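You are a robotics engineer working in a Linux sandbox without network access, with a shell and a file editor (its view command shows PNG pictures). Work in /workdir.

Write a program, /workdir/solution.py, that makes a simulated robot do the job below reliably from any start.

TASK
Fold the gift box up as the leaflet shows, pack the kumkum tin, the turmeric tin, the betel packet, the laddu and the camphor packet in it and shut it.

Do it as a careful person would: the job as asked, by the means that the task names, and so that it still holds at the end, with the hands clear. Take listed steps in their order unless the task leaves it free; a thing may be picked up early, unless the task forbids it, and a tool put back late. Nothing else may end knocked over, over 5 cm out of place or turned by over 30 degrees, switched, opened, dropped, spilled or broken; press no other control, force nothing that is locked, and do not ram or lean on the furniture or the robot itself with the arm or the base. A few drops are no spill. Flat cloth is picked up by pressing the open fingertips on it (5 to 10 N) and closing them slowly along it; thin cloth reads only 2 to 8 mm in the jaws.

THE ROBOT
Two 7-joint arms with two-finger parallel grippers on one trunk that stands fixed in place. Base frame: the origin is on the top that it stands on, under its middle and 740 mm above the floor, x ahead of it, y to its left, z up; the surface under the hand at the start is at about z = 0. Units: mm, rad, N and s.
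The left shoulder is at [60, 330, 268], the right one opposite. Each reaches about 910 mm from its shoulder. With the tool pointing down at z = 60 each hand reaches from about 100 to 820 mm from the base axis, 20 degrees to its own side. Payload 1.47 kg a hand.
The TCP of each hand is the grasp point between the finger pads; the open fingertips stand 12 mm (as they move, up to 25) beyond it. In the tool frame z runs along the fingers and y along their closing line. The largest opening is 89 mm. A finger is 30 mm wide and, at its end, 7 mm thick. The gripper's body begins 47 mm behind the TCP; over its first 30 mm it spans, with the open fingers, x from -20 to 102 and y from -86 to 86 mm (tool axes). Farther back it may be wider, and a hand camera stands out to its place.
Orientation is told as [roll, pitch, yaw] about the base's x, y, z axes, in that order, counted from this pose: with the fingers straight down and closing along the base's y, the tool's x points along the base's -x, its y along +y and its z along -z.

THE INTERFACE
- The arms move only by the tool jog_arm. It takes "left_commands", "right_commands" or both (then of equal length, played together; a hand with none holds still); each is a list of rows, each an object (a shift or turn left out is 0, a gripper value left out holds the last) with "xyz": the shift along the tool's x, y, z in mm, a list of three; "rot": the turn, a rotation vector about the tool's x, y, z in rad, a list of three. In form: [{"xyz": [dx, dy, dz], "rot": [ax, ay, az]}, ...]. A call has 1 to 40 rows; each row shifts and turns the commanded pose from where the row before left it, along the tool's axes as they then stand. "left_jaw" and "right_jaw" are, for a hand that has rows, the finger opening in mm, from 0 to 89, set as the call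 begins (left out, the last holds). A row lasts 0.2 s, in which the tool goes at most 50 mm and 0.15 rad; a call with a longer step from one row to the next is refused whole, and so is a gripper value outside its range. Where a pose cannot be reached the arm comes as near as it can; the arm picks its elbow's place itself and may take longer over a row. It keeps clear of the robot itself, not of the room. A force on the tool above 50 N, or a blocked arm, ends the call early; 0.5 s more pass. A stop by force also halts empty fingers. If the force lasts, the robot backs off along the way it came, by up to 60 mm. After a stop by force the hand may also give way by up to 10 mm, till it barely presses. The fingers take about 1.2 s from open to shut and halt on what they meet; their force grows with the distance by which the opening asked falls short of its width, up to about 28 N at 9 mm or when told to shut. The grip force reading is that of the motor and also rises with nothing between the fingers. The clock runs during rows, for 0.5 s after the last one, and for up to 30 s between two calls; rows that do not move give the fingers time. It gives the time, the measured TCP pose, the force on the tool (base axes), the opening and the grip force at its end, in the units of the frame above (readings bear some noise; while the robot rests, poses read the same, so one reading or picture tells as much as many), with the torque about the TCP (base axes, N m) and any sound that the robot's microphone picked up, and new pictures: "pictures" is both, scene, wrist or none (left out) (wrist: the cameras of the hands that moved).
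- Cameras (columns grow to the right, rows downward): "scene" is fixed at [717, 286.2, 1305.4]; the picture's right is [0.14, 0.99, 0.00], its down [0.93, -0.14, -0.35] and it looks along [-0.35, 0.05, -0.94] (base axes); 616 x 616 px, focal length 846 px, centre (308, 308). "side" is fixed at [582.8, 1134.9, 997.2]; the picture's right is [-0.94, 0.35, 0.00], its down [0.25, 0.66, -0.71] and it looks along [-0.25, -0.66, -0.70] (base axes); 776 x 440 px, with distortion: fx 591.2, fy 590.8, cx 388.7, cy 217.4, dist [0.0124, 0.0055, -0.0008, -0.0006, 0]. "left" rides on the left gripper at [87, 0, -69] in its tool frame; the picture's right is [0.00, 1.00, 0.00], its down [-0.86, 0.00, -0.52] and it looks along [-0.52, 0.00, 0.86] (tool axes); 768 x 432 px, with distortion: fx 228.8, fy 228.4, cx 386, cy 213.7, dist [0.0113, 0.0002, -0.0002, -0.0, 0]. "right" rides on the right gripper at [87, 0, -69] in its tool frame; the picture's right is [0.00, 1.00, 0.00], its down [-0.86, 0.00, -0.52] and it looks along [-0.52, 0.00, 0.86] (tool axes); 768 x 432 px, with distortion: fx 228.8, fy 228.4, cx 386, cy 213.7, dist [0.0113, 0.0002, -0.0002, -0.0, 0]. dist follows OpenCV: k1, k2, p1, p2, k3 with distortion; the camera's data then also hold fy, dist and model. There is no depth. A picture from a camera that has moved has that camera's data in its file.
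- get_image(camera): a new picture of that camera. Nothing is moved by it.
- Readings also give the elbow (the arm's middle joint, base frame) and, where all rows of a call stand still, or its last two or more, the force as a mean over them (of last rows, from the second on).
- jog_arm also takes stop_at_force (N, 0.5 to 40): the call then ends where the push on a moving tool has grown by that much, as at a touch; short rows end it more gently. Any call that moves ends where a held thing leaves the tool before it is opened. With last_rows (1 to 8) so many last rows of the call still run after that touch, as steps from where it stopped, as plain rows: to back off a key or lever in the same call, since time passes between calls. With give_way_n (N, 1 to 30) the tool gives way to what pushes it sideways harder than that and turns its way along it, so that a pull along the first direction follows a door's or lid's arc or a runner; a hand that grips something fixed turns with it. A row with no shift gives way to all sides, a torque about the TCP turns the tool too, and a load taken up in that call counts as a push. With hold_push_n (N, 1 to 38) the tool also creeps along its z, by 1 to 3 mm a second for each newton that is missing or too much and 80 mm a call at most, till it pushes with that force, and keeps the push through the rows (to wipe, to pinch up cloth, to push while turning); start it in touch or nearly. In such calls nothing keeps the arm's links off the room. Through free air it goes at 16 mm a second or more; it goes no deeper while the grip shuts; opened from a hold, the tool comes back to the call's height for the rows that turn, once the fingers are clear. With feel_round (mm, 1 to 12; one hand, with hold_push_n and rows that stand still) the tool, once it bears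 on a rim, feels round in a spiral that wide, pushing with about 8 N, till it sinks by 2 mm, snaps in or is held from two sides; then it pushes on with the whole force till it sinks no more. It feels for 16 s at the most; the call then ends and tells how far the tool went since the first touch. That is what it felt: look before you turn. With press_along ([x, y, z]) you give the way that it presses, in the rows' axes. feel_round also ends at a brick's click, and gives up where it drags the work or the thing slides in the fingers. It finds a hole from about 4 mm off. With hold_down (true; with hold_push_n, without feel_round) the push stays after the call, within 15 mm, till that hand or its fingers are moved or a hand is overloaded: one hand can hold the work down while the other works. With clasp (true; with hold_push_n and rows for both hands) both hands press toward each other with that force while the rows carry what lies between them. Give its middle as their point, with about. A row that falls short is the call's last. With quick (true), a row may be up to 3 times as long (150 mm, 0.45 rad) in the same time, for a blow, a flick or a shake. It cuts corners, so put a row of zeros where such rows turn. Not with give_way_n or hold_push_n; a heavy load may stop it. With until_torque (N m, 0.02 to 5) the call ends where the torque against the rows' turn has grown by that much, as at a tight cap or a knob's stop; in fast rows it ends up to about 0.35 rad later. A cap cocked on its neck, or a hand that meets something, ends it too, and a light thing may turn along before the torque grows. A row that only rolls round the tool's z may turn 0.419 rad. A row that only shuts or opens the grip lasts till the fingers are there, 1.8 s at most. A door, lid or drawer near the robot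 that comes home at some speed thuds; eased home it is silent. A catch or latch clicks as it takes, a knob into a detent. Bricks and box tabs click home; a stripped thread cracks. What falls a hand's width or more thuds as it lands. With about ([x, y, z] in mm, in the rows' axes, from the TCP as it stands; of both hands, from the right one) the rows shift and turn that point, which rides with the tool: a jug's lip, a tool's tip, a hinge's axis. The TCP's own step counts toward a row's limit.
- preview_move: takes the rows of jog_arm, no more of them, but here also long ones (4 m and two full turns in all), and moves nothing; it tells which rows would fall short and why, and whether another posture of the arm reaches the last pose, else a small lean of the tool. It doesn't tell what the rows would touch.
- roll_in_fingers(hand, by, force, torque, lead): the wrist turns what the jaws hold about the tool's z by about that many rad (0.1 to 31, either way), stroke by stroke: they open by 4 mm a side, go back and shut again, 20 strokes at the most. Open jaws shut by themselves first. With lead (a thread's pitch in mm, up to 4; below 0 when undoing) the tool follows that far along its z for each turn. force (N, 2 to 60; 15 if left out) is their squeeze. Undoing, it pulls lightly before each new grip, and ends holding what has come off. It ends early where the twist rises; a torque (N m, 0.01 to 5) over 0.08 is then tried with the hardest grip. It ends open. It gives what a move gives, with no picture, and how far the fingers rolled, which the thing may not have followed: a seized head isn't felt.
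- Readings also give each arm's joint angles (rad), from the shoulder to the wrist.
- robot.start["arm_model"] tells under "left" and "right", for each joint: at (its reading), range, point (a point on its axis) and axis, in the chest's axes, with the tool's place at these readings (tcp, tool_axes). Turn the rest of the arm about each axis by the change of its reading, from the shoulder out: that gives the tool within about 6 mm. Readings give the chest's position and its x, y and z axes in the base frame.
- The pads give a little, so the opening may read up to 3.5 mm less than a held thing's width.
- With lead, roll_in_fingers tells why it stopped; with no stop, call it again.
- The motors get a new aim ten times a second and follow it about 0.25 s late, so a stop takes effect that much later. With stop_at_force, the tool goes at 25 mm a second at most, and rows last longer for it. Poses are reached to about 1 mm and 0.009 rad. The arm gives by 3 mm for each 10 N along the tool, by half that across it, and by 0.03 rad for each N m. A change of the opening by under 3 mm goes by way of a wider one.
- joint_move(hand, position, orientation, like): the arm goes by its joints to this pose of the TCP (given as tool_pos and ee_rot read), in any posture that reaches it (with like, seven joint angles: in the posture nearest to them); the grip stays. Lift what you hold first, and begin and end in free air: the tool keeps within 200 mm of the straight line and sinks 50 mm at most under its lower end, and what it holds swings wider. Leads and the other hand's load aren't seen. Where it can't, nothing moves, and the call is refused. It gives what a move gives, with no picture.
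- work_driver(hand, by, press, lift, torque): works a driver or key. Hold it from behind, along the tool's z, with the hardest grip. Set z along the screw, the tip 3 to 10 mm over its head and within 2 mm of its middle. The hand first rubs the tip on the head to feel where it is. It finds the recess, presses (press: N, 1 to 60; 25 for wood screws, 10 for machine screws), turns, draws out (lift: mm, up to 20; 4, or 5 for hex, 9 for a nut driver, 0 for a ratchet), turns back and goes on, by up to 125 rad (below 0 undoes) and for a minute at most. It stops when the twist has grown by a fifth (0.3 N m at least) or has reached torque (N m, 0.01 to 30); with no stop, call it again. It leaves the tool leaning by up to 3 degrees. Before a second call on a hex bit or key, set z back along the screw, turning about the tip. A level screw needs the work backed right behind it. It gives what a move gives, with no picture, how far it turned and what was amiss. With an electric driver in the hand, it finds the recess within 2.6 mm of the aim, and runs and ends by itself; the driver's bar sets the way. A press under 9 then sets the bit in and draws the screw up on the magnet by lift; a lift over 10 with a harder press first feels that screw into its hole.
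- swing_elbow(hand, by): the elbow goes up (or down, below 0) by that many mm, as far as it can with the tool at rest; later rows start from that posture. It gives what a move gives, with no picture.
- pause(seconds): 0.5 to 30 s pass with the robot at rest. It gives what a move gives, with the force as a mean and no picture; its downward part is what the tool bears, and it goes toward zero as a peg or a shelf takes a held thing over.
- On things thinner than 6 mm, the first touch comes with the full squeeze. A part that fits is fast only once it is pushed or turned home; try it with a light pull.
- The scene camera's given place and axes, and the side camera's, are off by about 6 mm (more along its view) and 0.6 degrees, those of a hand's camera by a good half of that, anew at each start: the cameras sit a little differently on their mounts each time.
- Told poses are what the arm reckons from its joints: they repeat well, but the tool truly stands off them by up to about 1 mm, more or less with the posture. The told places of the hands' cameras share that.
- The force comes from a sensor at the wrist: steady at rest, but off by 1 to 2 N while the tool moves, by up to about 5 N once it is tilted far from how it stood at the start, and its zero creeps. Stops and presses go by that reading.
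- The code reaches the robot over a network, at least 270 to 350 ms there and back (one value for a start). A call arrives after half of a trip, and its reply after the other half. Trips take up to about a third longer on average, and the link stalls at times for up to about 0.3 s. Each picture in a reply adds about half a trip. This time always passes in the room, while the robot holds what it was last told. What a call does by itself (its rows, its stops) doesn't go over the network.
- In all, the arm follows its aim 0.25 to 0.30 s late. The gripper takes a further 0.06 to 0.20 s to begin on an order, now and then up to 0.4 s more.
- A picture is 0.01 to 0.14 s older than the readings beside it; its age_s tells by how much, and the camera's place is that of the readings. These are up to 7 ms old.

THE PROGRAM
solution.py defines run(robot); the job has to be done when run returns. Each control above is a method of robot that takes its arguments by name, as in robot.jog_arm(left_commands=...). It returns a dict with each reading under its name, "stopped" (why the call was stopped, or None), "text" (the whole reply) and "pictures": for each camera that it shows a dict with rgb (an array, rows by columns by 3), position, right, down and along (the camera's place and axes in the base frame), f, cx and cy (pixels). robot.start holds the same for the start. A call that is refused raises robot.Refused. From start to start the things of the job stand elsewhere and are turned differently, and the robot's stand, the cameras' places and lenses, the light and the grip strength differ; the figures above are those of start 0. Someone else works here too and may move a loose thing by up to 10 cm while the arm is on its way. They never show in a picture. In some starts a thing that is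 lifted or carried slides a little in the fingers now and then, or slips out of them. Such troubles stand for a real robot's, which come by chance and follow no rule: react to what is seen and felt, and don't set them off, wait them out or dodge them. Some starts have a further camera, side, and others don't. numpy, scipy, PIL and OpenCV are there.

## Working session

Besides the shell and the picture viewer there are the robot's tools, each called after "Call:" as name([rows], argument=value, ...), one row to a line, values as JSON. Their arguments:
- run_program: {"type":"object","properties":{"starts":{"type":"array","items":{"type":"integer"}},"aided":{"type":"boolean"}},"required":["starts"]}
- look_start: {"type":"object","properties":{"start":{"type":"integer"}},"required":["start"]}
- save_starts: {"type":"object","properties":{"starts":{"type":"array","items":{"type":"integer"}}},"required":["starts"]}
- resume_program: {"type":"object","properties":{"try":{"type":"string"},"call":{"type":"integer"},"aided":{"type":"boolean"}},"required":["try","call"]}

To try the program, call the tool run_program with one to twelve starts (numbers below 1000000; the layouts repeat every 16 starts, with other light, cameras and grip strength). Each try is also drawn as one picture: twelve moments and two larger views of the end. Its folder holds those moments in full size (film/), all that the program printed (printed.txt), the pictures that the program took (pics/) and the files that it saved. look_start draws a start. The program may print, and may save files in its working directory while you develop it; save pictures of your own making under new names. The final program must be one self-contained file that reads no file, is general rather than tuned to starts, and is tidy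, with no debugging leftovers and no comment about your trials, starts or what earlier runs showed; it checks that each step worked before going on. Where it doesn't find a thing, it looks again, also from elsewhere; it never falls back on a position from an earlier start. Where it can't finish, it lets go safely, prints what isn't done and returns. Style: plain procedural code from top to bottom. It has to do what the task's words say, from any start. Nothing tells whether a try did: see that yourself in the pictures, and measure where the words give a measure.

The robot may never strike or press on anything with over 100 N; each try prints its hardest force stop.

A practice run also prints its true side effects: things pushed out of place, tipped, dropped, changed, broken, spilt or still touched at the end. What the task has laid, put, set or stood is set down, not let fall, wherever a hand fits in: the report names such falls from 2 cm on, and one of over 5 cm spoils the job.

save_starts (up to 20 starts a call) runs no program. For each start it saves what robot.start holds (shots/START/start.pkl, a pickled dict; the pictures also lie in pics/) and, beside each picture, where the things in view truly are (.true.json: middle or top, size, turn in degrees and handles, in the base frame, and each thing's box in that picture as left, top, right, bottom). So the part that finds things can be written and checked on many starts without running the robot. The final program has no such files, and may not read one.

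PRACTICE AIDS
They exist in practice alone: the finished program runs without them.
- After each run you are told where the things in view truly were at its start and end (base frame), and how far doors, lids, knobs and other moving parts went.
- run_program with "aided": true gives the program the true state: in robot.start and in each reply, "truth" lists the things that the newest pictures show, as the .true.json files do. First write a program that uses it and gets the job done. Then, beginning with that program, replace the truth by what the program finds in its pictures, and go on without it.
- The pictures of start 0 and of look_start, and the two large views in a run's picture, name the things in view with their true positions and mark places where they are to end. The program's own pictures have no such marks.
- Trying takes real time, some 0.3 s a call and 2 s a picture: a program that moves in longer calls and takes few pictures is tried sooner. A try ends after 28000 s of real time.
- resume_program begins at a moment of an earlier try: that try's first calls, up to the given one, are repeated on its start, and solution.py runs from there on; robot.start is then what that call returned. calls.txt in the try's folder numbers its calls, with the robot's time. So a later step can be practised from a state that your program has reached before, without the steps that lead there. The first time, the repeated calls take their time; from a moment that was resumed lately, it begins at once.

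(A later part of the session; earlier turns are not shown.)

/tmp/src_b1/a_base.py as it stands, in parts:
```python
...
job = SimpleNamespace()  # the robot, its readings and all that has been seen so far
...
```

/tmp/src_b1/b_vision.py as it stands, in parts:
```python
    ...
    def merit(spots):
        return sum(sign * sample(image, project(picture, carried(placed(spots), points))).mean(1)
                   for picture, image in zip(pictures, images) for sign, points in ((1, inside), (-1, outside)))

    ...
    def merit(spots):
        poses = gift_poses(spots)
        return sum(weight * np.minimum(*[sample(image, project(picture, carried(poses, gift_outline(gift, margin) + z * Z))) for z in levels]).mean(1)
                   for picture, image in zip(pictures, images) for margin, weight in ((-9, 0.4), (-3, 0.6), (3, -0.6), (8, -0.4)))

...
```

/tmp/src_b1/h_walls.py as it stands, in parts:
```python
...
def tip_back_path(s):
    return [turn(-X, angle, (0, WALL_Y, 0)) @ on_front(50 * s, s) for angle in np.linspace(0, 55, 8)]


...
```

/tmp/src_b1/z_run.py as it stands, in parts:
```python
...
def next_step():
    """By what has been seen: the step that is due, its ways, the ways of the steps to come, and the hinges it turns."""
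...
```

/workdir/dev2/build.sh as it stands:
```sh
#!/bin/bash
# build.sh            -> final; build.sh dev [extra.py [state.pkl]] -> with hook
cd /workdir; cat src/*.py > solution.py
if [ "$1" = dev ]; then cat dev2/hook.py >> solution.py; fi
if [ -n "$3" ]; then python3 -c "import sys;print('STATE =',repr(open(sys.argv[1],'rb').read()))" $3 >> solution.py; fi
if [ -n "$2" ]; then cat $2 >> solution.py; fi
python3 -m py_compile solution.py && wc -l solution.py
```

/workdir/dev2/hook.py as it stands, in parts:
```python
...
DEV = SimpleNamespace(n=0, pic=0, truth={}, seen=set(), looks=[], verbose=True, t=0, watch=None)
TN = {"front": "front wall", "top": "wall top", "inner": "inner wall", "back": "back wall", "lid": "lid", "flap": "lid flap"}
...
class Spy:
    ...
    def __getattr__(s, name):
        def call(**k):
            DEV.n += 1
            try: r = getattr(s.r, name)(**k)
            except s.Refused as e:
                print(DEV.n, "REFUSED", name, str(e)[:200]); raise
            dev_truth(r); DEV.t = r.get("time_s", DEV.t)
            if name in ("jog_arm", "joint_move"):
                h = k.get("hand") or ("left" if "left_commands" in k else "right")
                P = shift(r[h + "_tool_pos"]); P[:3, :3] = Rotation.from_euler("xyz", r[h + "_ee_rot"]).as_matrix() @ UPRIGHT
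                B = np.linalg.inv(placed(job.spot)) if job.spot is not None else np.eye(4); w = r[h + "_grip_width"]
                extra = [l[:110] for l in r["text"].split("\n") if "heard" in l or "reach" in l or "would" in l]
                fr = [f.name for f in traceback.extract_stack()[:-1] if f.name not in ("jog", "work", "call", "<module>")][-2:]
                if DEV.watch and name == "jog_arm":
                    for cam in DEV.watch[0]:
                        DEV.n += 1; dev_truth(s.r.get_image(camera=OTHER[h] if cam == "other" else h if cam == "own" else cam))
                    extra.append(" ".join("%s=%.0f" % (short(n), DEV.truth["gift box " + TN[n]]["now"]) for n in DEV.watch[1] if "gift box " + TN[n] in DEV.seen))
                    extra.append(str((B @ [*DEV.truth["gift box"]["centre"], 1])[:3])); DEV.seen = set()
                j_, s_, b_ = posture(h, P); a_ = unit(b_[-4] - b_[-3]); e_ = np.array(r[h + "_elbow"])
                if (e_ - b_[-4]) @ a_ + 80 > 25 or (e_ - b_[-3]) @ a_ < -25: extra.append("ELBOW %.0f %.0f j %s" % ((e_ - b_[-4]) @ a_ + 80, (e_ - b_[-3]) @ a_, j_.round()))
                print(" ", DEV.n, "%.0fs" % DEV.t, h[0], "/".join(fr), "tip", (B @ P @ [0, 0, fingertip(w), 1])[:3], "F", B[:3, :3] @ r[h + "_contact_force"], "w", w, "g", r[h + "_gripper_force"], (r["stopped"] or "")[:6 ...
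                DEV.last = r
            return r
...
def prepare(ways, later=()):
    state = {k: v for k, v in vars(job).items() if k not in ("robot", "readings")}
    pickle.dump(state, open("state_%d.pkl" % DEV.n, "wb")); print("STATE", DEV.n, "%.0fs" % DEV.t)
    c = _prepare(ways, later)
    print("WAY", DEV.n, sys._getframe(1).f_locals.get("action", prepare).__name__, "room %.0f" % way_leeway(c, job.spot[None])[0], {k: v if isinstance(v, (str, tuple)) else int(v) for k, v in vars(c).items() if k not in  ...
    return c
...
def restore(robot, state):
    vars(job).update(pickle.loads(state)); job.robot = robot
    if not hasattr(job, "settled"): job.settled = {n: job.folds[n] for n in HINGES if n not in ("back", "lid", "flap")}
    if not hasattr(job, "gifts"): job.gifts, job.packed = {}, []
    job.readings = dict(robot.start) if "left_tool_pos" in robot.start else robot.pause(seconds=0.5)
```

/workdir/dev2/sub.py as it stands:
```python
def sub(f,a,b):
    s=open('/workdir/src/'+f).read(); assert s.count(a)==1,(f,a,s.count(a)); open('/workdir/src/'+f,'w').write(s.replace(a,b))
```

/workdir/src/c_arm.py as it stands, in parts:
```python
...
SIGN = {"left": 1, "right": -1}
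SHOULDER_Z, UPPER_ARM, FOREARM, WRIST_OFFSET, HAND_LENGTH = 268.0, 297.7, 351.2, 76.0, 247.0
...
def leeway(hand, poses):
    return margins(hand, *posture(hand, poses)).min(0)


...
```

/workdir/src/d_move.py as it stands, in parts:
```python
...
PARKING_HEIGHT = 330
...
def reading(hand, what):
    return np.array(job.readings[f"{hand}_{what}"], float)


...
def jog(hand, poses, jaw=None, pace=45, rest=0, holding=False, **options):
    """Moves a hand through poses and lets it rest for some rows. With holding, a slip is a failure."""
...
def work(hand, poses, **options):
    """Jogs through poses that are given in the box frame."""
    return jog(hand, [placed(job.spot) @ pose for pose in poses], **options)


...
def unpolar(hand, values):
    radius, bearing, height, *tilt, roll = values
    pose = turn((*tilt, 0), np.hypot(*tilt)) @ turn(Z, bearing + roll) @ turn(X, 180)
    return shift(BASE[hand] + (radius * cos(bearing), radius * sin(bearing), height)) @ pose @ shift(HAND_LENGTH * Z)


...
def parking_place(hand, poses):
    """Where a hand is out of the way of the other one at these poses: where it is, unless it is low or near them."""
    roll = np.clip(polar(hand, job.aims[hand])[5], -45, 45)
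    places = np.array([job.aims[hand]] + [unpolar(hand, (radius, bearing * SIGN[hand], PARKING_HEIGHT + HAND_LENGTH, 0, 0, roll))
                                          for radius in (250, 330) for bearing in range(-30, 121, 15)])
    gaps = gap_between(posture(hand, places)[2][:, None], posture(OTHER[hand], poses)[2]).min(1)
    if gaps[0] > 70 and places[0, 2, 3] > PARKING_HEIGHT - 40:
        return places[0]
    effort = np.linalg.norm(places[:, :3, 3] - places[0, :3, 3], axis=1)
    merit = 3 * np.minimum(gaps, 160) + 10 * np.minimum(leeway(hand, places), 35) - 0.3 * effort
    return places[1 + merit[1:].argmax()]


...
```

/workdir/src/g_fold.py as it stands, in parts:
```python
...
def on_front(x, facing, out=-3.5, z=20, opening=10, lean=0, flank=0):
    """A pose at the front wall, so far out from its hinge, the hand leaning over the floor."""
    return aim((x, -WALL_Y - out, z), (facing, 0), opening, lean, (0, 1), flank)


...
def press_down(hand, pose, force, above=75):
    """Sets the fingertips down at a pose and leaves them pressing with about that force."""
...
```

```bash
cd /workdir; cp -r src /tmp/src_b2; cat > /tmp/e.py <<'E'
exec(open('dev2/sub.py').read())
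sub('d_move.py','''    places = np.array([job.aims[hand]] + [unpolar(hand, (radius, bearing * SIGN[hand], PARKING_HEIGHT + HAND_LENGTH, 0, 0, roll))
                                          for radius in (250, 330) for bearing in range(-30, 121, 15)])
''','''    places = np.array([job.aims[hand]] + [unpolar(hand, (radius, bearing * SIGN[hand], PARKING_HEIGHT + HAND_LENGTH + up, 0, 0, roll))
                                          for radius, up in ((250, 0), (330, 0), (180, 230), (250, 230)) for bearing in range(-30, 121, 15)])
''')
sub('d_move.py','''    merit = 3 * np.minimum(gaps, 160) + 10 * np.minimum(leeway(hand, places), 35) - 0.3 * effort
    return places[1 + merit[1:].argmax()]
''','''    merit = np.interp(gaps, (-100, 25, 160), (-1200, 75, 480)) + 10 * np.minimum(leeway(hand, places), 35) - 0.3 * effort - 0.5 * places[:, 2, 3]
    return places[1 + merit[1:].argmax()]
''')
E
python3 /tmp/e.py; cat dev2/go.py dev2/mock.py; cat > /tmp/x.py <<'E'
def main(robot):
    restore(robot, STATE)
    action, ways, later, doubt = next_step()
    c = prepare(ways, later)
    DEV.watch = (["left", "right"], ["front", "top", "inner", "back"])
    _t = dev_truth
    try: action(c)
    except Stuck as e: print(e)
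E
sed -i 's/"%s=%.0f" % (short(n), DEV.truth/"%s=%.1f" % (short(n), DEV.truth/' dev2/hook.py; dev2/build.sh dev /tmp/x.py runs/109_start116/state_446.pkl
```

```text
def main(robot):
    restore(robot, STATE)
    try: do_steps()
    except Stuck as trouble: print("Not done", trouble)
import sys,time,pickle,glob,json
exec(''.join(open(f).read() for f in sorted(glob.glob('/workdir/src/*.py'))))
np.set_printoptions(precision=0,suppress=True,linewidth=200)
M=pickle.load(open('/workdir/dev/layouts.pkl','rb'))
log=[]
class Fake:
    class Refused(Exception): pass
    def __init__(s): s.P={h:job.aims[h] for h in HANDS}; s.w={h:89 for h in HANDS}; s.rows=0; s.calls=0
    def reply(s):
        r=dict(stopped=None,text='')
        for h in HANDS:
            r.update({h+'_tool_pos':s.P[h][:3,3],h+'_ee_rot':Rotation.from_matrix(s.P[h][:3,:3]@UPRIGHT).as_euler('xyz'),h+'_contact_force':np.zeros(3),h+'_grip_width':max(s.w[h],36),h+'_gripper_force':3.1*max(37-s.w[h],0)})
        return r
    def jog_arm(s,**k):
        s.calls+=1
        for h in HANDS:
            s.w[h]=k.get(h+'_jaw',s.w[h])
            for c in k.get(h+'_commands',[]):
                assert np.linalg.norm(c['xyz'])<=50 and np.linalg.norm(c['rot'])<=0.15
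                T=shift(c['xyz']); T[:3,:3]=Rotation.from_rotvec(c['rot']).as_matrix(); s.P[h]=s.P[h]@T; s.rows+=1
                m=margins(h,*posture(h,s.P[h]))
                if m.min()<-5: log.append('!%s%s'%(h[0],m))
        return s.reply()
    def joint_move(s,hand,position,orientation,like):
        s.calls+=1; s.P[hand]=shift(position); s.P[hand][:3,:3]=Rotation.from_euler('xyz',orientation).as_matrix()@UPRIGHT; return s.reply()
def take(name): return None
def look(*a,**k): pass
def find_board(p): return None,0
def find_gift(p,gift,near,reach): return G[gift],1
_approach=approach
def approach(c,onward=()):
    if hasattr(c,'gift'): return _approach(c)
    job.aims[c.hand]=job.robot.P[c.hand]=raised(placed(job.spot)@c.keys[c.hand][0],110); return True
def move_box(g,route,lift):
    log.append('%s(%s%s n%d>%s)'%('CARRY' if lift else 'move',g.hand[0],g.at[:2],len(route),np.array([*route[-1][:2],wrap(route[-1][2])]))); job.spot=route[-1]
    if g.at=='side': job.folds['side',g.s]=max(job.folds['side',g.s],50)
def mk(name,upd,fin):
    def f(c):
        log.append('%s:%s%.0f'%(name,c.hand[0],way_leeway(c,job.spot[None])[0])); (settle if fin else job.folds.update)(upd(c))
        if name=='ear':
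            b=placed(job.spot)@turn(Z,c.s*c.t*7,(c.s*SIDE_X,c.t*61,0)); job.spot=np.array([*b[:2,3],heading(b[:3,0])])
    return f
lift_side=mk('lift',lambda c:{('side',c.s):50},0); crease_side=mk('crease',lambda c:{('side',c.s):88},1); fold_ear=mk('ear',lambda c:{('ear',c.s,c.t):83},1)
tip_forward=mk('tipf',lambda c:{'front':24},0); fold_front=mk('FRONT',lambda c:dict(front=90,top=72,inner=107),1); tip_back=mk('tipb',lambda c:{'back':15},0)
fold_wing=mk('WING',lambda c:job.folds.update(back=38) or {('wing',c.s):93},1); fold_flap=mk('FLAP',lambda c:{'back':37,'flap':58},0); shut_lid=mk('SHUT',lambda c:{'lid':90,'back':90},0); press_lid=mk('press',lambda c:{'lid':90},1)
_pack=pack_gift
def pack_gift(c):
    g=best_grip(c.hand,c.gift); log.append('%s:%s%.0f/%.0f%s'%(c.gift[:3],c.hand[0],way_leeway(c,job.spot[None])[0],g.room,'' if g.pose[2,2]<-.999 else 'L%.0f'%np.degrees(np.arccos(-g.pose[2,2])))); _pack(c)
def free_hands(): raise Stuck('no room')
for i in map(int,sys.argv[1:]):
    m=M[i%16]; vars(job).update(pickle.load(open('/workdir/dev2/rooms.pkl','rb'))[i]); t=time.time(); log=[]; G={}
    for j in (i%16,i%16+16):
        for f in glob.glob('/workdir/shots/%d/pics/*.true.json'%j):
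            T=json.load(open(f)); T=T['things'] if isinstance(T,dict) else T
            G.update({x['name']:np.array([*x['centre'][:2],x['yaw']]) for x in T if x['name'] in GIFTS})
    job.spot,job.folds=m['box'].copy(),dict.fromkeys(HINGES,0.); job.aims={h:unpolar(h,(300,0,570,0,0,0)) for h in HANDS}
    job.settled,job.setbacks,job.way,job.gifts,job.packed,job.untried_cameras,job.clicks={},[],None,{},[],set(),0
    job.robot=Fake(); job.readings=job.robot.reply()
    try: do_steps()
    except Stuck as e: log.append('STUCK %s'%e)
    print(i,'t%.0f'%(time.time()-t),'calls',job.robot.calls,'rows',job.robot.rows,' '.join(log)[:900],flush=True)
2039 solution.py
```

Call:
resume_program(try="109_start116", call=446, aided=true)

```text
start 116: the program ran to its end; ended at 910 s after 55 calls; force stops 0; side effects: none; picture: runs/110_start116/film.png
truly, at the start (base frame, mm): gift box middle [232.0, 244.0, 2.0], turned 166.0 degrees; kumkum tin middle [236.0, 559.0, 19.0], turned 68.0 degrees; gift box inside top [232.0, 243.0, 3.0], turned 166.0 degrees; turmeric tin middle [245.0, 641.0, 19.0], turned 72.0 degrees; betel packet middle [82.0, 588.0, 19.0], turned 80.0 degrees; laddu middle [166.0, 615.0, 24.0], turned 76.0 degrees; camphor packet middle [96.0, 674.0, 19.0], turned 84.0 degrees; gift box leaflet middle [516.0, 175.0, 133.0], turned -98.0 degrees; gift box left lid wing middle [303.0, 45.0, 2.0], turned to 0.0 degrees (shut 90.0, open 0.0); gift box left back ear middle [334.0, 128.0, 2.0], turned to 0.0 degrees (shut 90.0, open 0.0); gift box left side middle [356.0, 214.0, 2.0], turned to 0.0 degrees (shut 90.0, open 0.0); purple felt board middle [166.0, 615.0, 5.0], turned 78.0 degrees; gift box lid middle [191.0,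 75.0, 2.0], turned to -0.0 degrees (shut 90.0, open 0.0); gift box lid flap middle [172.0, -3.0, 2.0], turned to 0.0 degrees (shut 90.0, open 0.0); gift box back wall middle [211.0, 157.0, 2.0], turned to -0.0 degrees (shut 90.0, open 0.0); gift box left front ear middle [377.0, 302.0, 2.0], turned to -0.0 degrees (shut 90.0, open 0.0)
truly, at the end (base frame, mm): gift box middle [413.0, -201.0, 2.0], turned 146.0 degrees; kumkum tin middle [236.0, 559.0, 19.0], turned 68.0 degrees; gift box inside top [412.0, -202.0, 3.0], turned 146.0 degrees; turmeric tin middle [245.0, 641.0, 19.0], turned 72.0 degrees; betel packet middle [82.0, 588.0, 19.0], turned 80.0 degrees; laddu middle [166.0, 615.0, 24.0], turned 76.0 degrees; camphor packet middle [96.0, 674.0, 19.0], turned 84.0 degrees; gift box lid flap middle [307.0, -357.0, 132.0], turned to 59.6 degrees (shut 90.0, open 0.0); gift box left lid wing middle [415.0, -369.0, 89.0], turned to 92.0 degrees (shut 90.0, open 0.0); gift box lid middle [330.0, -323.0, 73.0], turned to 0.6 degrees (shut 90.0, open 0.0); gift box wall top middle [447.0, -150.0, 54.0], turned to 70.3 degrees (shut 90.0, open 0.0); gift box right front ear middle [387.0, -109.0, 28.0], turned to 89.6 degrees (shut 90.0, open 0.0); gift box inner wall middle [445.0, -153.0, 30.0], turned to 108.5 degrees (shut 90.0, open 0.0); gift box right lid wing middle [255.0, -260.0, 89.0], turned to 90.6 degrees (shut 90.0, open 0.0); gift box front wall middle [449.0, -148.0, 27.0], turned to 89.8 degrees (shut 90.0, open 0.0); gift box right side middle [328.0, -143.0, 27.0], turned to 88.5 degrees (shut 90.0, open 0.0)
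truly, parts that move: gift box left lid wing turns from 90 (shut) to 0 (open) degrees: 0 at the start, 0 to 162.2 on the way, 92 at the end; gift box left back ear turns from 90 (shut) to 0 (open) degrees: 0 at the start, -16.3 to 147.6 on the way, 88.9 at the end; gift box left side turns from 90 (shut) to 0 (open) degrees: 0 at the start, 0 to 143.9 on the way, 88.6 at the end; gift box lid turns from 90 (shut) to 0 (open) degrees: -0 at the start, -1.5 to 11.8 on the way, 0.6 at the end; gift box lid flap turns from 90 (shut) to 0 (open) degrees: 0 at the start, -9.9 to 115.9 on the way, 59.6 at the end; gift box back wall turns from 90 (shut) to 0 (open) degrees: -0 at the start, -1.7 to 85 on the way, 43.4 at the end; gift box left front ear turns from 90 (shut) to 0 (open) degrees: -0 at the start, -16 to 148.2 on the way, 89.6 at the end; gift box front wall turns from 90 (shut) to 0 (open) degrees: -0 at the start, -0 to 91.5 on the way, 89.8 at the end
45 s+=90/89 w+=93/91 e++=85/85 e+-=89/90 s-=91 w-=93/92 e-+=85 e--=88/90
WAY 6 fold_flap room 31 {'hand': 'left', 'dislike': 0, 's': 1}
  9 862s l raise_lid/pinch_front tip [ 49.7 -60.1  75. ] F [ 0.   0.  -0.4] w 40.4 g 0.1  fr=89.8 to=71.3 in=107.5 ba=43.5 [-0.7  3.2  2. ]
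  12 864s l raise_lid/pinch_front tip [ 49.6 -60.1  21.5] F [ 0.2  0.1 -0.6] w 40.4 g 0.0  fr=89.8 to=71.3 in=107.5 ba=43.5 [-0.7  3.2  2. ]
  15 867s l pinch_front/pinch tip [ 49.4 -60.7  20.5] F [ 0.4  0.5 -0.6] w 9.2 g 24.3  fr=89.9 to=71.4 in=108.7 ba=43.4 [-1.2  0.5  2. ]
  18 869s r travel/rise tip [-18.5 222.2 307. ] F [ 0.3 -0.2  0.1] w 50.0 g 0.0  fr=89.9 to=71.4 in=108.7 ba=43.4 [-1.2  0.5  2. ]
  19 872s r travel/swing tip [-58.2 200.1 213.1] F [-0.3 -0.3  0.1] w 50.0 g 0.0 
  22 874s r fold_flap/raise_lid tip [-57.1 200.5 126.7] F [-0.1 -0.3 -0.3] w 50.0 g 0.0  fr=89.9 to=71.3 in=108.8 ba=43.4 [-1.2  0.5  2. ]
  25 879s r fold_flap/raise_lid tip [-57.7   8.5 191. ] F [-0.   0.6  0.4] w 50.0 g 0.2  fr=90.3 to=71.4 in=108.8 [-1.2  0.5  2. ]
  28 882s r fold_flap/raise_lid tip [-58.5  38.8 182.3] F [0.1 0.3 0.3] w 50.0 g 0.5  fr=89.9 to=71.2 in=108.9 [-1.2  0.5  2. ]
  31 886s r raise_lid/pinch tip [-58.3  63.3 180.2] F [1.6 0.2 2.6] w 2.8 g 20.8  fr=89.9 to=71.1 in=109.0 [-1.2  0.5  2. ]
  34 891s r main/fold_flap tip [-58.1 213.7  70.9] F [0.1 1.4 1.6] w 2.8 g 20.8  fr=90.0 to=70.7 in=109.4 [-0.7 -0.4  2. ]
  37 894s r main/fold_flap tip [-58.5 180.4 131. ] F [-0.4  3.   3.4] w 3.2 g 21.5  fr=90.0 to=70.6 in=109.5 [-0.7 -0.4  2. ]
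  40 897s r main/fold_flap tip [-58.7 180.3 131.3] F [ 0.1 -0.4  0.1] w 30.0 g 0.0  fr=90.0 to=70.6 in=109.5 [-1.2  0.5  2. ]
  43 900s r main/fold_flap tip [-57.7 165.  187.1] F [-0.2 -0.2 -0.3] w 30.0 g 0.0  fr=90.0 to=70.5 in=109.6 [-1.2  0.5  2. ]
  46 901s r fold_flap/rise tip [-57.8 165.2 210.9] F [-0.1 -0.2  0.1] w 30.0 g 0.0  fr=90.0 to=70.5 in=109.6 [-1.2  0.5  2. ]
  49 904s l fold_flap/let_go tip [ 49.5 -60.6  20.9] F [-0.2 -0.3 -0.9] w 36.4 g 0.1  fr=89.8 to=70.3 in=108.5 [-1.2  0.5  2. ]
  52 908s l let_go/rise tip [ 49.9 -60.4 210.5] F [-0.1 -0.3 -0.7] w 36.4 g 0.1  fr=89.8 to=70.3 in=108.5 [-1.2  0.5  2. ]
LOOK 55 ['s', 'l', 'r'] [ 415.  -198.3  145.8] err [-0.1 -3.3 -0.2] share 0.96 hits 357 cpu 1.0 fr=91/90 to=78/70 in=101/108 ba=39 li=4/1 fl=58/60 s+=91/88 w+=93/91 e++=85 e+-=89/90 s-=91 w-=96/92 e-+=86 e--=88
END gifts [ 572. -531.   19.] [ 610. -604.   19.] [ 716. -469.   19.] [ 661. -538.   24.] [ 752. -548.   19.]
END 55 908s
```

```bash
cd /workdir; for r in runs/*; do n=$(grep -c "to=[0-9]*/[0-9]" $r/printed.txt 2>/dev/null); if [ "${n:-0}" -gt 2 ]; then echo $r $(grep -o "to=7[0-9]/[0-9]*" $r/printed.txt | cut -d/ -f2 | tr '\n' ' ' | cut -c1-150); fi; done | tail -22; ls runs/109_start114/film | head -20; for r in runs/109_start11[2457] runs/109_start12[37]; do echo $r; grep "click_front\|click_front/press_down" $r/printed.txt | tail -7 | cut -c1-150; done
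```

```text
runs/084_start9
runs/090_start9
runs/091_start2
runs/091_start9
runs/094_start6
runs/094_start9
runs/095_start14 81 81 78 78 76 76 74
runs/095_start3 81 81 78 78 74 74 74 74 74 74 74 74 74 74 74 74 74 74
runs/095_start5 81 81 79 79 76 76 73 73 73 73 73 73 73 73 73 73 73 73 72 72 72 72 72 72 72 72 72 72
runs/095_start7 88 88 86 86 85 85 84 84 84 84 83 83 83 83 83 83 83 83 83 83 83 83 83 83 83
runs/095_start9 88 88 86 86 85 85
runs/096_start3 84 84 84 82 82 80 80 76
runs/097_start0 90 90 88 88 86 86 83 83 83 83 82 82 82 82 82 82 82 82 82 82 81 81 81 81 81 81 81 81 81 81 81 81 81 81 81 81 81 81 81 81 81 81 81 81 81 81 81 81
runs/097_start11 87 87 85 85 82 82 81 81 79 79 78 78 78 78 78 78 78 78 78 78 78
runs/097_start14 92 92 89 89 88 88 85 85 83 83 83 83 83 83 83 83 83 83 83 83 83 83 83 83 83 83 83
runs/097_start2 91 91 89 89 87 87 85 85 85 85 84 84 84 84 84 84 84 84 84 84 84 84 84 84 84 84 84 84 84 84 84 84 84 84 84 84 84 84 84 84
runs/097_start8 91 91 86 86 85 85 84 84 84 84 84 84 84 84 84 84 84 84 84 84 84 84 84 84 83 83 83
runs/099_start0 90 90 89 89 87 87 85 85 85 85 84 84 84 84 84 84 84 84 84 84 84 84 84 84 84 84 84 84
runs/099_start11 86 86 86 86 82 82 82 82 79 79 79 79 76 76 76 76 76 76 76 76 76 76 76 76 76 76 76 76 76 76
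runs/099_start13 91 91 90 90 88 88 87 87 87 87 86 86 86 86 86 86 86 86 86 86 86 86 86 86 86 86 86 86
runs/099_start15 86 86 84 84 82 82 79 79 78 78 76 76 75 75 75 75 75 75 75 75 75 75 75 75 75 75 75 75
runs/099_start2 90 90 90 90 88 88 85 85 85 85 84 84 84 84 84 84 84 84 84 84 84 84 84 84 83 83 83
00_0s.png
01_166s.png
02_373s.png
03_563s.png
04_695s.png
05_868s.png
06_966s.png
07_1017s.png
08_1074s.png
09_1130s.png
10_1192s.png
11_1246s.png
runs/109_start112
  581 1033s r click_front/press_down tip [-65.4 -61.   56.4] F [-7.6  5.  22.6] w 0.0 g 22.4 
  582 1034s r click_front/press_down tip [-64.9 -61.8  56.2] F [-13.2   8.   35.8] w 0.0 g 22.3 
  583 1036s l fold_front/click_front tip [ 61.  -59.7   7. ] F [ 5.2 -1.6  1.6] w 9.6 g 14.9 
  584 1037s l fold_front/click_front tip [ 60.9 -59.6   6.6] F [ 4.5 -1.3  1.1] w 10.0 g 7.2  heard: click, click
  585 1039s l fold_front/click_front tip [ 59.8 -58.6   7. ] F [1.2 0.4 1. ] w 26.0 g 0.0 
  586 1041s l fold_front/click_front tip [100.2 -59.  109.3] F [1.4 0.8 1. ] w 26.0 g 0.0 
  587 1042s r click_front/rise tip [-65.7 -58.7 114.7] F [-0.2  1.   0. ] w 0.0 g 20.7 
runs/109_start114
  339 619s l click_front/press_down tip [ 65.6 -62.2  54.2] F [ 5.1  9.8 26.4] w 0.0 g 21.6 
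  340 620s l click_front/press_down tip [ 65.2 -63.1  54. ] F [ 6.7 12.5 32.7] w 0.0 g 21.9 
  341 623s r fold_front/click_front tip [-61.7 -60.    8.6] F [-2.  -1.4 -0.5] w 9.6 g 18.1 
  342 624s r fold_front/click_front tip [-61.8 -60.1   8.5] F [-3.7 -2.8 -0.5] w 9.9 g 7.3 
  343 626s r fold_front/click_front tip [-60.9 -58.9   8.6] F [-0.5  0.4 -0.7] w 26.0 g 0.2 
  344 628s r fold_front/click_front tip [-101.   -60.3  109.5] F [-0.5  0.5 -0.6] w 26.0 g 0.0 
  345 629s l click_front/rise tip [ 66.3 -59.1 114.4] F [-0.9  0.1 -0.5] w 0.0 g 20.8 
runs/109_start115
  241 487s l click_front/press_down tip [ 65.3 -62.4  55.8] F [ 7.4 10.  31.4] w 0.0 g 21.8 
  242 488s l click_front/press_down tip [ 64.7 -63.   55.7] F [ 8.1 11.4 35.2] w 0.0 g 21.8 
  243 490s r fold_front/click_front tip [-61.8 -60.9   7.9] F [-1.3 -1.8 -0.3] w 9.6 g 17.4 
  244 491s r fold_front/click_front tip [-61.9 -61.    7.6] F [-2.7 -1.8  0.1] w 10.0 g 7.6  heard: click, click
  245 493s r fold_front/click_front tip [-60.  -59.4   7.7] F [ 0.1  0.  -0.4] w 26.4 g 0.1 
  246 495s r fold_front/click_front tip [-101.2  -60.4  109.2] F [ 0.2  0.2 -0.5] w 26.4 g 0.0 
  247 496s l click_front/rise tip [ 66.3 -58.8 114. ] F [-0.1 -0.3  0.2] w 0.0 g 22.7 
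runs/109_start117
  283 527s r click_front/press_down tip [ 65.  -60.9  54.8] F [ 8.6  7.3 26.7] w 0.0 g 21.9 
  284 529s r click_front/press_down tip [ 64.8 -61.3  54.6] F [ 9.5  9.6 35.1] w 0.0 g 22.6 
  285 530s l fold_front/click_front tip [-60.5 -60.1   9.3] F [-2.5 -3.5  1.1] w 9.5 g 15.2  heard: click, click
  286 533s l fold_front/click_front tip [-60.9 -60.2   9.6] F [-0.9 -1.8  0.3] w 9.5 g 7.2 
  287 534s l fold_front/click_front tip [-59.2 -58.8   9.4] F [ 0.3 -0.3  0.1] w 25.8 g 0.0 
  288 536s l fold_front/click_front tip [-99.4 -60.7 111.5] F [ 0.4 -0.3  0. ] w 25.8 g 0.0 
  289 537s r click_front/rise tip [ 65.8 -59.2 114.1] F [ 0.1 -0.  -0.3] w 0.0 g 22.4 
runs/109_start123
  300 572s l click_front/press_down tip [ 64.6 -60.   56.1] F [11.7  3.9 29. ] w 0.0 g 15.9 
  301 574s l click_front/press_down tip [ 64.4 -60.2  56.1] F [15.1  5.1 37.2] w 0.0 g 15.9 
  302 575s r fold_front/click_front tip [-61.1 -60.6   8.7] F [-3.2 -0.2 -0.3] w 9.5 g 11.4  heard: click, click
  303 577s r fold_front/click_front tip [-61.2 -60.7   8.6] F [-3.1  0.1 -0.2] w 9.5 g 5.4 
  304 579s r fold_front/click_front tip [-60.  -59.4   7.9] F [0.3 0.7 0. ] w 26.0 g 0.1 
  305 581s r fold_front/click_front tip [-100.1  -60.8  110. ] F [ 0.2  0.9 -0.1] w 26.0 g 0.0 
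  306 582s l click_front/rise tip [ 65.8 -59.1 114.6] F [ 0.4  0.6 -0.4] w 0.0 g 15.5 
runs/109_start127
  243 490s l click_front/press_down tip [-64.8 -60.   54.8] F [-8.7  5.5 24.8] w 0.0 g 21.8 
  244 492s l click_front/press_down tip [-64.6 -60.5  54.5] F [-12.4   7.9  35.6] w 0.0 g 22.2 
  245 494s r fold_front/click_front tip [ 61.7 -60.    9.3] F [ 2.4 -3.2  0.6] w 9.7 g 17.3  heard: click, click
  246 496s r fold_front/click_front tip [ 62.4 -60.3   9.2] F [ 1.2 -1.3  0. ] w 9.7 g 6.4 
  247 498s r fold_front/click_front tip [ 58.5 -58.4   8.6] F [-0.4 -0.2  0.2] w 26.0 g 0.0 
  248 499s r fold_front/click_front tip [ 99.4 -59.1 110.5] F [-0.1  0.  -0.3] w 26.0 g 0.0 
  249 501s l click_front/rise tip [-66.9 -58.8 114.5] F [-0.1  0.5 -0.2] w 0.0 g 21.1 
```

```bash
cd /workdir; cat src/j_shut.py; cat > /tmp/x.py <<'E'
def main(robot):
    restore(robot, STATE)
    action, ways, later, doubt = next_step()
    c = prepare(ways, later)
    h, s = c.hand, c.s
    def see(tag):
        for cam in ("left", "right"): robot.get_image(camera=cam)
        print("SEE", tag, [round(DEV.truth["gift box " + TN[n]]["now"], 1) for n in ("front", "top", "inner")], "w", reading(h, "grip_width"), "g", reading(h, "gripper_force"))
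    see("start")
    work(h, [on_front(50 * s, s, z=75)], jaw=0, rest=3)
    press_down(h, on_front(50 * s, s, z=57), 25); see("pressed 25")
    work(h, [on_front(50 * s, s, z=75)], jaw=40, rest=3); see("off")
    work(h, [on_front(50 * s, s)], pace=30)
    for jaw in (6.5, 0):
        jog(h, [], jaw=jaw, rest=8); see("pinch %s" % jaw)
        path = tip_back_path(s)[:3]
        work(h, path[1:] + path[-2::-1], rest=30); see("held")
        jog(h, [], jaw=36, rest=3); see("open")
E
dev2/build.sh dev /tmp/x.py runs/109_start116/state_446.pkl
```

```text
# ---------------------------------------------------------------- shutting the lid

SHUT_DOUBT = {"back": range(30, 91, 5), "lid": range(0, 91, 5)}


def from_behind(y, z, lean=20):
    """A closed hand whose front edge is at (y, z), leaning back."""
    return aim((0, y, z), (0, 1), 0, lean, (0, 1), -15)


def from_ahead(y, z, lean=0):
    """A closed hand whose back edge is at (y, z), leaning forward."""
    return aim((0, y, z), (0, -1), 0, lean, (0, -1), -15)


def behind_lid(angle, gap=0):
    return from_behind(WALL_Y + LID_REACH * cos(angle) + 2 + gap - 22 * sin(20), 1.5 + LID_REACH * sin(angle) - 22 * cos(20))


def over_lid(angle, reach=52):
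    """On the lid, so far from its hinge, when it is open by this angle."""
    return from_behind(WALL_Y - reach * cos(angle) + 1.5 * sin(angle), 52.5 + reach * sin(angle) + 1.5 * cos(angle), min(20, angle - 8))


def shut_ways():
    backstop = from_ahead(-66, 40, 22)
    return [way(hand, [behind_lid(42, 20), behind_lid(70), over_lid(82), over_lid(27), over_lid(15), over_lid(-4)],
                [backstop] * 4 + [from_ahead(-50, 58), from_ahead(-130, 140)], lifts=(-100, 100, 0, FLAP_Y)) for hand in HANDS]


def shut_lid(choice):
    """One hand brings the lid over and down; the other keeps the tray from sliding, then tucks the flap in."""
    hand, helper = choice.hand, OTHER[choice.hand]
    hinge = carried(panel_poses(job.folds)["lid"], [(0, FLAP_Y, CARD / 2)])[0]
    start = np.clip(np.degrees(np.arctan2(hinge[2], hinge[1] - WALL_Y)) - 2, 25, 65)
    travel(hand, placed(job.spot) @ behind_lid(start, 20), jaw=0)
    work(hand, [behind_lid(start, 20)])
    travel(helper, placed(job.spot) @ from_ahead(-74, 40, 22), jaw=0)
    work(helper, [from_ahead(-74, 40, 22), from_ahead(-66, 40, 22)], pace=30)
    work(hand, [behind_lid(angle) for angle in np.linspace(start, 70, 6)])
    work(hand, [from_behind(WALL_Y + reach * cos(angle) + 1.5, 1.5 + reach * sin(angle)) for angle, reach in np.linspace((72, 146), (92, 110), 6)])
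    work(hand, [over_lid(angle, reach) for angle, reach in np.linspace((82, 57), (62, 54), 4)])
    work(hand, [over_lid(angle) for angle in np.linspace(58, 27, 10)])
    work(helper, [from_ahead(-88, 48, 15), from_ahead(-92, 80)])
    work(helper, [from_ahead(-39 - 42 * cos(angle) - 1.5 * sin(angle), 98 - 42 * sin(angle)) for angle in (29, 36, 43, 50, 58, 66, 72, 77)], pace=4)
    work(hand, [over_lid(angle) for angle in (25, 21, 18, 15)], rest=1)
    work(helper, [from_ahead(-75, 62), from_ahead(-130, 140)])
    work(hand, [over_lid(angle) for angle in (10, 5, 0, -4)], pace=3, stop_at_force=12)
    job.folds.update(back=90, lid=90, flap=90)
    work(hand, [over_lid(12), raised(over_lid(12), travel_height())])
    look(hand, helper, doubt=SHUT_DOUBT)
    if not lid_is_down():
        raise Stuck("the lid did not stay down")


def lid_is_down():
    return job.folds["back"] + job.folds["lid"] > 163


def on_lid(facing, z):
    return aim((0, -30, z), facing)


def press_ways():
    return [way(hand, [on_lid(facing, WALL_H)], facing=facing) for hand in HANDS for facing in ((0, 1), (0, -1), (1, 0), (-1, 0))]


def press_lid(choice):
    """Presses the front of the lid home, flush with the walls."""
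    hand = choice.hand
    work(hand, [on_lid(choice.facing, 95)], jaw=0, rest=4)
    work(hand, [on_lid(choice.facing, WALL_H + 1)], pace=4, rest=10, stop_at_force=12)
    rise(hand, height=180)
    look(hand, doubt=SHUT_DOUBT)
    if job.folds["back"] + job.folds["lid"] < 168:
        raise Stuck("the lid did not stay shut")
    settle({"back": 90, "lid": 90, "flap": 90})


2049 solution.py
```

Call:
resume_program(try="109_start116", call=446, aided=true)

```text
start 116: the program ran to its end; ended at 909 s after 39 calls; force stops 0; side effects: none; picture: runs/111_start116/film.png
truly, at the start (base frame, mm): gift box middle [232.0, 244.0, 2.0], turned 166.0 degrees; kumkum tin middle [236.0, 559.0, 19.0], turned 68.0 degrees; gift box inside top [232.0, 243.0, 3.0], turned 166.0 degrees; turmeric tin middle [245.0, 641.0, 19.0], turned 72.0 degrees; betel packet middle [82.0, 588.0, 19.0], turned 80.0 degrees; laddu middle [166.0, 615.0, 24.0], turned 76.0 degrees; camphor packet middle [96.0, 674.0, 19.0], turned 84.0 degrees; gift box leaflet middle [516.0, 175.0, 133.0], turned -98.0 degrees; gift box left lid wing middle [303.0, 45.0, 2.0], turned to 0.0 degrees (shut 90.0, open 0.0); gift box left back ear middle [334.0, 128.0, 2.0], turned to 0.0 degrees (shut 90.0, open 0.0); gift box left side middle [356.0, 214.0, 2.0], turned to 0.0 degrees (shut 90.0, open 0.0); purple felt board middle [166.0, 615.0, 5.0], turned 78.0 degrees; gift box lid middle [191.0, 75.0, 2.0], turned to -0.0 degrees (shut 90.0, open 0.0); gift box lid flap middle [172.0, -3.0, 2.0], turned to 0.0 degrees (shut 90.0, open 0.0); gift box back wall middle [211.0, 157.0, 2.0], turned to -0.0 degrees (shut 90.0, open 0.0); gift box left front ear middle [377.0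, 302.0, 2.0], turned to -0.0 degrees (shut 90.0, open 0.0)
truly, at the end (base frame, mm): gift box middle [413.0, -200.0, 2.0], turned 146.0 degrees; kumkum tin middle [236.0, 559.0, 19.0], turned 68.0 degrees; gift box inside top [412.0, -202.0, 3.0], turned 146.0 degrees; turmeric tin middle [245.0, 641.0, 19.0], turned 72.0 degrees; betel packet middle [82.0, 588.0, 19.0], turned 80.0 degrees; laddu middle [166.0, 615.0, 24.0], turned 76.0 degrees; camphor packet middle [96.0, 674.0, 19.0], turned 84.0 degrees; gift box right front ear middle [387.0, -109.0, 28.0], turned to 89.6 degrees (shut 90.0, open 0.0); gift box wall top middle [447.0, -150.0, 53.0], turned to 76.2 degrees (shut 90.0, open 0.0); gift box inner wall middle [445.0, -153.0, 29.0], turned to 102.8 degrees (shut 90.0, open 0.0); gift box front wall middle [449.0, -147.0, 27.0], turned to 89.6 degrees (shut 90.0, open 0.0); gift box right side middle [329.0, -143.0, 27.0], turned to 88.8 degrees (shut 90.0, open 0.0); gift box left front ear middle [507.0, -191.0, 28.0], turned to 89.6 degrees (shut 90.0, open 0.0); gift box right back ear middle [317.0, -211.0, 28.0], turned to 85.1 degrees (shut 90.0, open 0.0); gift box back wall middle [366.0, -269.0, 19.0], turned to 41.4 degrees (shut 90.0, open 0.0); gift box left side middle [497.0, -258.0, 27.0], turned to 88.8 degrees (shut 90.0, open 0.0)
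truly, parts that move: gift box left lid wing turns from 90 (shut) to 0 (open) degrees: 0 at the start, 0 to 92.1 on the way, 92.1 at the end; gift box left back ear turns from 90 (shut) to 0 (open) degrees: 0 at the start, 0 to 85.3 on the way, 85.3 at the end; gift box left side turns from 90 (shut) to 0 (open) degrees: 0 at the start, 0 to 88.8 on the way, 88.8 at the end; gift box lid turns from 90 (shut) to 0 (open) degrees: -0 at the start, -0 to 0.3 on the way, 0.3 at the end; gift box lid flap turns from 90 (shut) to 0 (open) degrees: 0 at the start, 0 to 0.7 on the way, 0.7 at the end; gift box back wall turns from 90 (shut) to 0 (open) degrees: -0 at the start, -0 to 43.5 on the way, 41.4 at the end; gift box left front ear turns from 90 (shut) to 0 (open) degrees: -0 at the start, -0 to 90.3 on the way, 89.6 at the end; gift box wall top turns from 90 (shut) to 0 (open) degrees: 71.3 at the start, 71.3 to 79.5 on the way, 76.2 at the end
STATE 0 0s
  1 855s r travel/rise tip [-58.2 211.9 208.2] F [-0.1 -0.3 -0.2] w 50.0 g 0.0 
  2 857s r travel/swing tip [-18.6 222.8 307.4] F [-0.2 -0.2  0.2] w 50.0 g 0.0 
  3 858s l travel/rise tip [ 50.8 -57.7 206. ] F [ 0.3  0.2 -0.7] w 36.4 g 0.1 
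  4 859s l travel/swing tip [ 50.1 -60.  206.3] F [ 0.6  0.2 -0.6] w 36.4 g 0.0 
LOOK 6 ['s', 'l'] [ 412.3 -199.9  145.8] err [ 0.6 -3.3 -0.2] share 0.96 hits 226 cpu 0.4 fr=91/90 to=78/71 in=101/108 ba=46/44 s+=90/89 w+=93/91 e++=85/85 e+-=89 s-=91 w-=93/92 e-+=85 e--=88/90
WAY 6 fold_flap room 31 {'hand': 'left', 'dislike': 0, 's': 1}
SEE start [89.8, 71.3, 107.5] w 36.4 g 0.0
  9 864s l run/main tip [ 49.8 -60.8  75.6] F [ 0.1  0.2 -0.6] w 0.0 g 17.3 
  10 865s l main/press_down tip [ 49.  -60.2  63.1] F [ 0.5  0.3 -0.7] w 0.0 g 17.8 
  11 868s l press_down/touch_down tip [ 49.4 -60.4  55.8] F [ 0.7 -0.1  0.3] w 0.0 g 17.7 stopped in row 9 (left hand): the force on the tool changed 
  12 869s l main/press_down tip [ 48.5 -59.7  54.8] F [ 2.8 -0.6  8.3] w 0.0 g 17.9 
  13 871s l main/press_down tip [ 48.2 -58.6  54.2] F [ 6.2 -1.  16.9] w 0.0 g 18.5  heard: click, click
  14 872s l main/press_down tip [ 47.8 -58.5  54.1] F [ 9.4 -2.2 21.8] w 0.0 g 18.0 
  15 874s l main/press_down tip [ 47.6 -58.5  54.1] F [10.  -1.5 23.4] w 0.0 g 17.9 
SEE pressed 25 [90.5, 79.5, 99.6] w 0.0 g 17.9
  18 876s l run/main tip [ 50.3 -60.5  75.6] F [ 0.3  0.3 -0.7] w 40.0 g 0.1 
SEE off [89.5, 79.5, 99.6] w 40.0 g 0.1
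  21 878s l run/main tip [ 49.3 -60.6  20.4] F [ 0.2  0.6 -0.7] w 40.0 g 0.0 
  22 881s l run/main tip [ 49.6 -60.5  19.7] F [ 0.6  0.3 -0.7] w 9.6 g 7.2 
SEE pinch 6.5 [89.7, 79.4, 100.9] w 9.6 g 7.2
  25 890s l run/main tip [ 49.7 -60.6  19.9] F [ 0.2 -0.2 -0.7] w 9.6 g 7.5 
SEE held [89.7, 79.3, 101.0] w 9.6 g 7.5
  28 893s l run/main tip [ 49.7 -60.6  20.4] F [ 0.4  0.  -0.9] w 36.0 g 0.1 
SEE open [89.6, 77.9, 101.1] w 36.0 g 0.1
  31 897s l run/main tip [ 49.6 -60.6  19.7] F [ 0.1  0.2 -0.9] w 9.6 g 23.9 
SEE pinch 0 [89.7, 77.9, 102.5] w 9.6 g 23.9
  34 905s l run/main tip [ 50.2 -60.9  20.3] F [ 0.1 -0.1 -0.8] w 9.6 g 23.5 
SEE held [89.7, 77.6, 102.7] w 9.6 g 23.5
  37 908s l run/main tip [ 50.3 -60.8  20.7] F [ 0.   0.  -0.7] w 35.6 g 0.0 
SEE open [89.6, 76.2, 102.8] w 35.6 g 0.0
END gifts [ 571. -530.   19.] [ 610. -603.   19.] [ 715. -468.   19.] [ 661. -538.   24.] [ 752. -547.   19.]
END 39 908s
```

```bash
cd /workdir; grep "SEE\|press_down" $(ls -d runs/*116 | tail -1)/printed.txt | cut -c1-160
```

```text
SEE start [89.8, 71.3, 107.5] w 36.4 g 0.0
  10 865s l main/press_down tip [ 49.  -60.2  63.1] F [ 0.5  0.3 -0.7] w 0.0 g 17.8 
  11 868s l press_down/touch_down tip [ 49.4 -60.4  55.8] F [ 0.7 -0.1  0.3] w 0.0 g 17.7 stopped in row 9 (left hand): the force on the tool changed 
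  12 869s l main/press_down tip [ 48.5 -59.7  54.8] F [ 2.8 -0.6  8.3] w 0.0 g 17.9 
  13 871s l main/press_down tip [ 48.2 -58.6  54.2] F [ 6.2 -1.  16.9] w 0.0 g 18.5  heard: click, click
  14 872s l main/press_down tip [ 47.8 -58.5  54.1] F [ 9.4 -2.2 21.8] w 0.0 g 18.0 
  15 874s l main/press_down tip [ 47.6 -58.5  54.1] F [10.  -1.5 23.4] w 0.0 g 17.9 
SEE pressed 25 [90.5, 79.5, 99.6] w 0.0 g 17.9
SEE off [89.5, 79.5, 99.6] w 40.0 g 0.1
SEE pinch 6.5 [89.7, 79.4, 100.9] w 9.6 g 7.2
SEE held [89.7, 79.3, 101.0] w 9.6 g 7.5
SEE open [89.6, 77.9, 101.1] w 36.0 g 0.1
SEE pinch 0 [89.7, 77.9, 102.5] w 9.6 g 23.9
SEE held [89.7, 77.6, 102.7] w 9.6 g 23.5
SEE open [89.6, 76.2, 102.8] w 35.6 g 0.0
```

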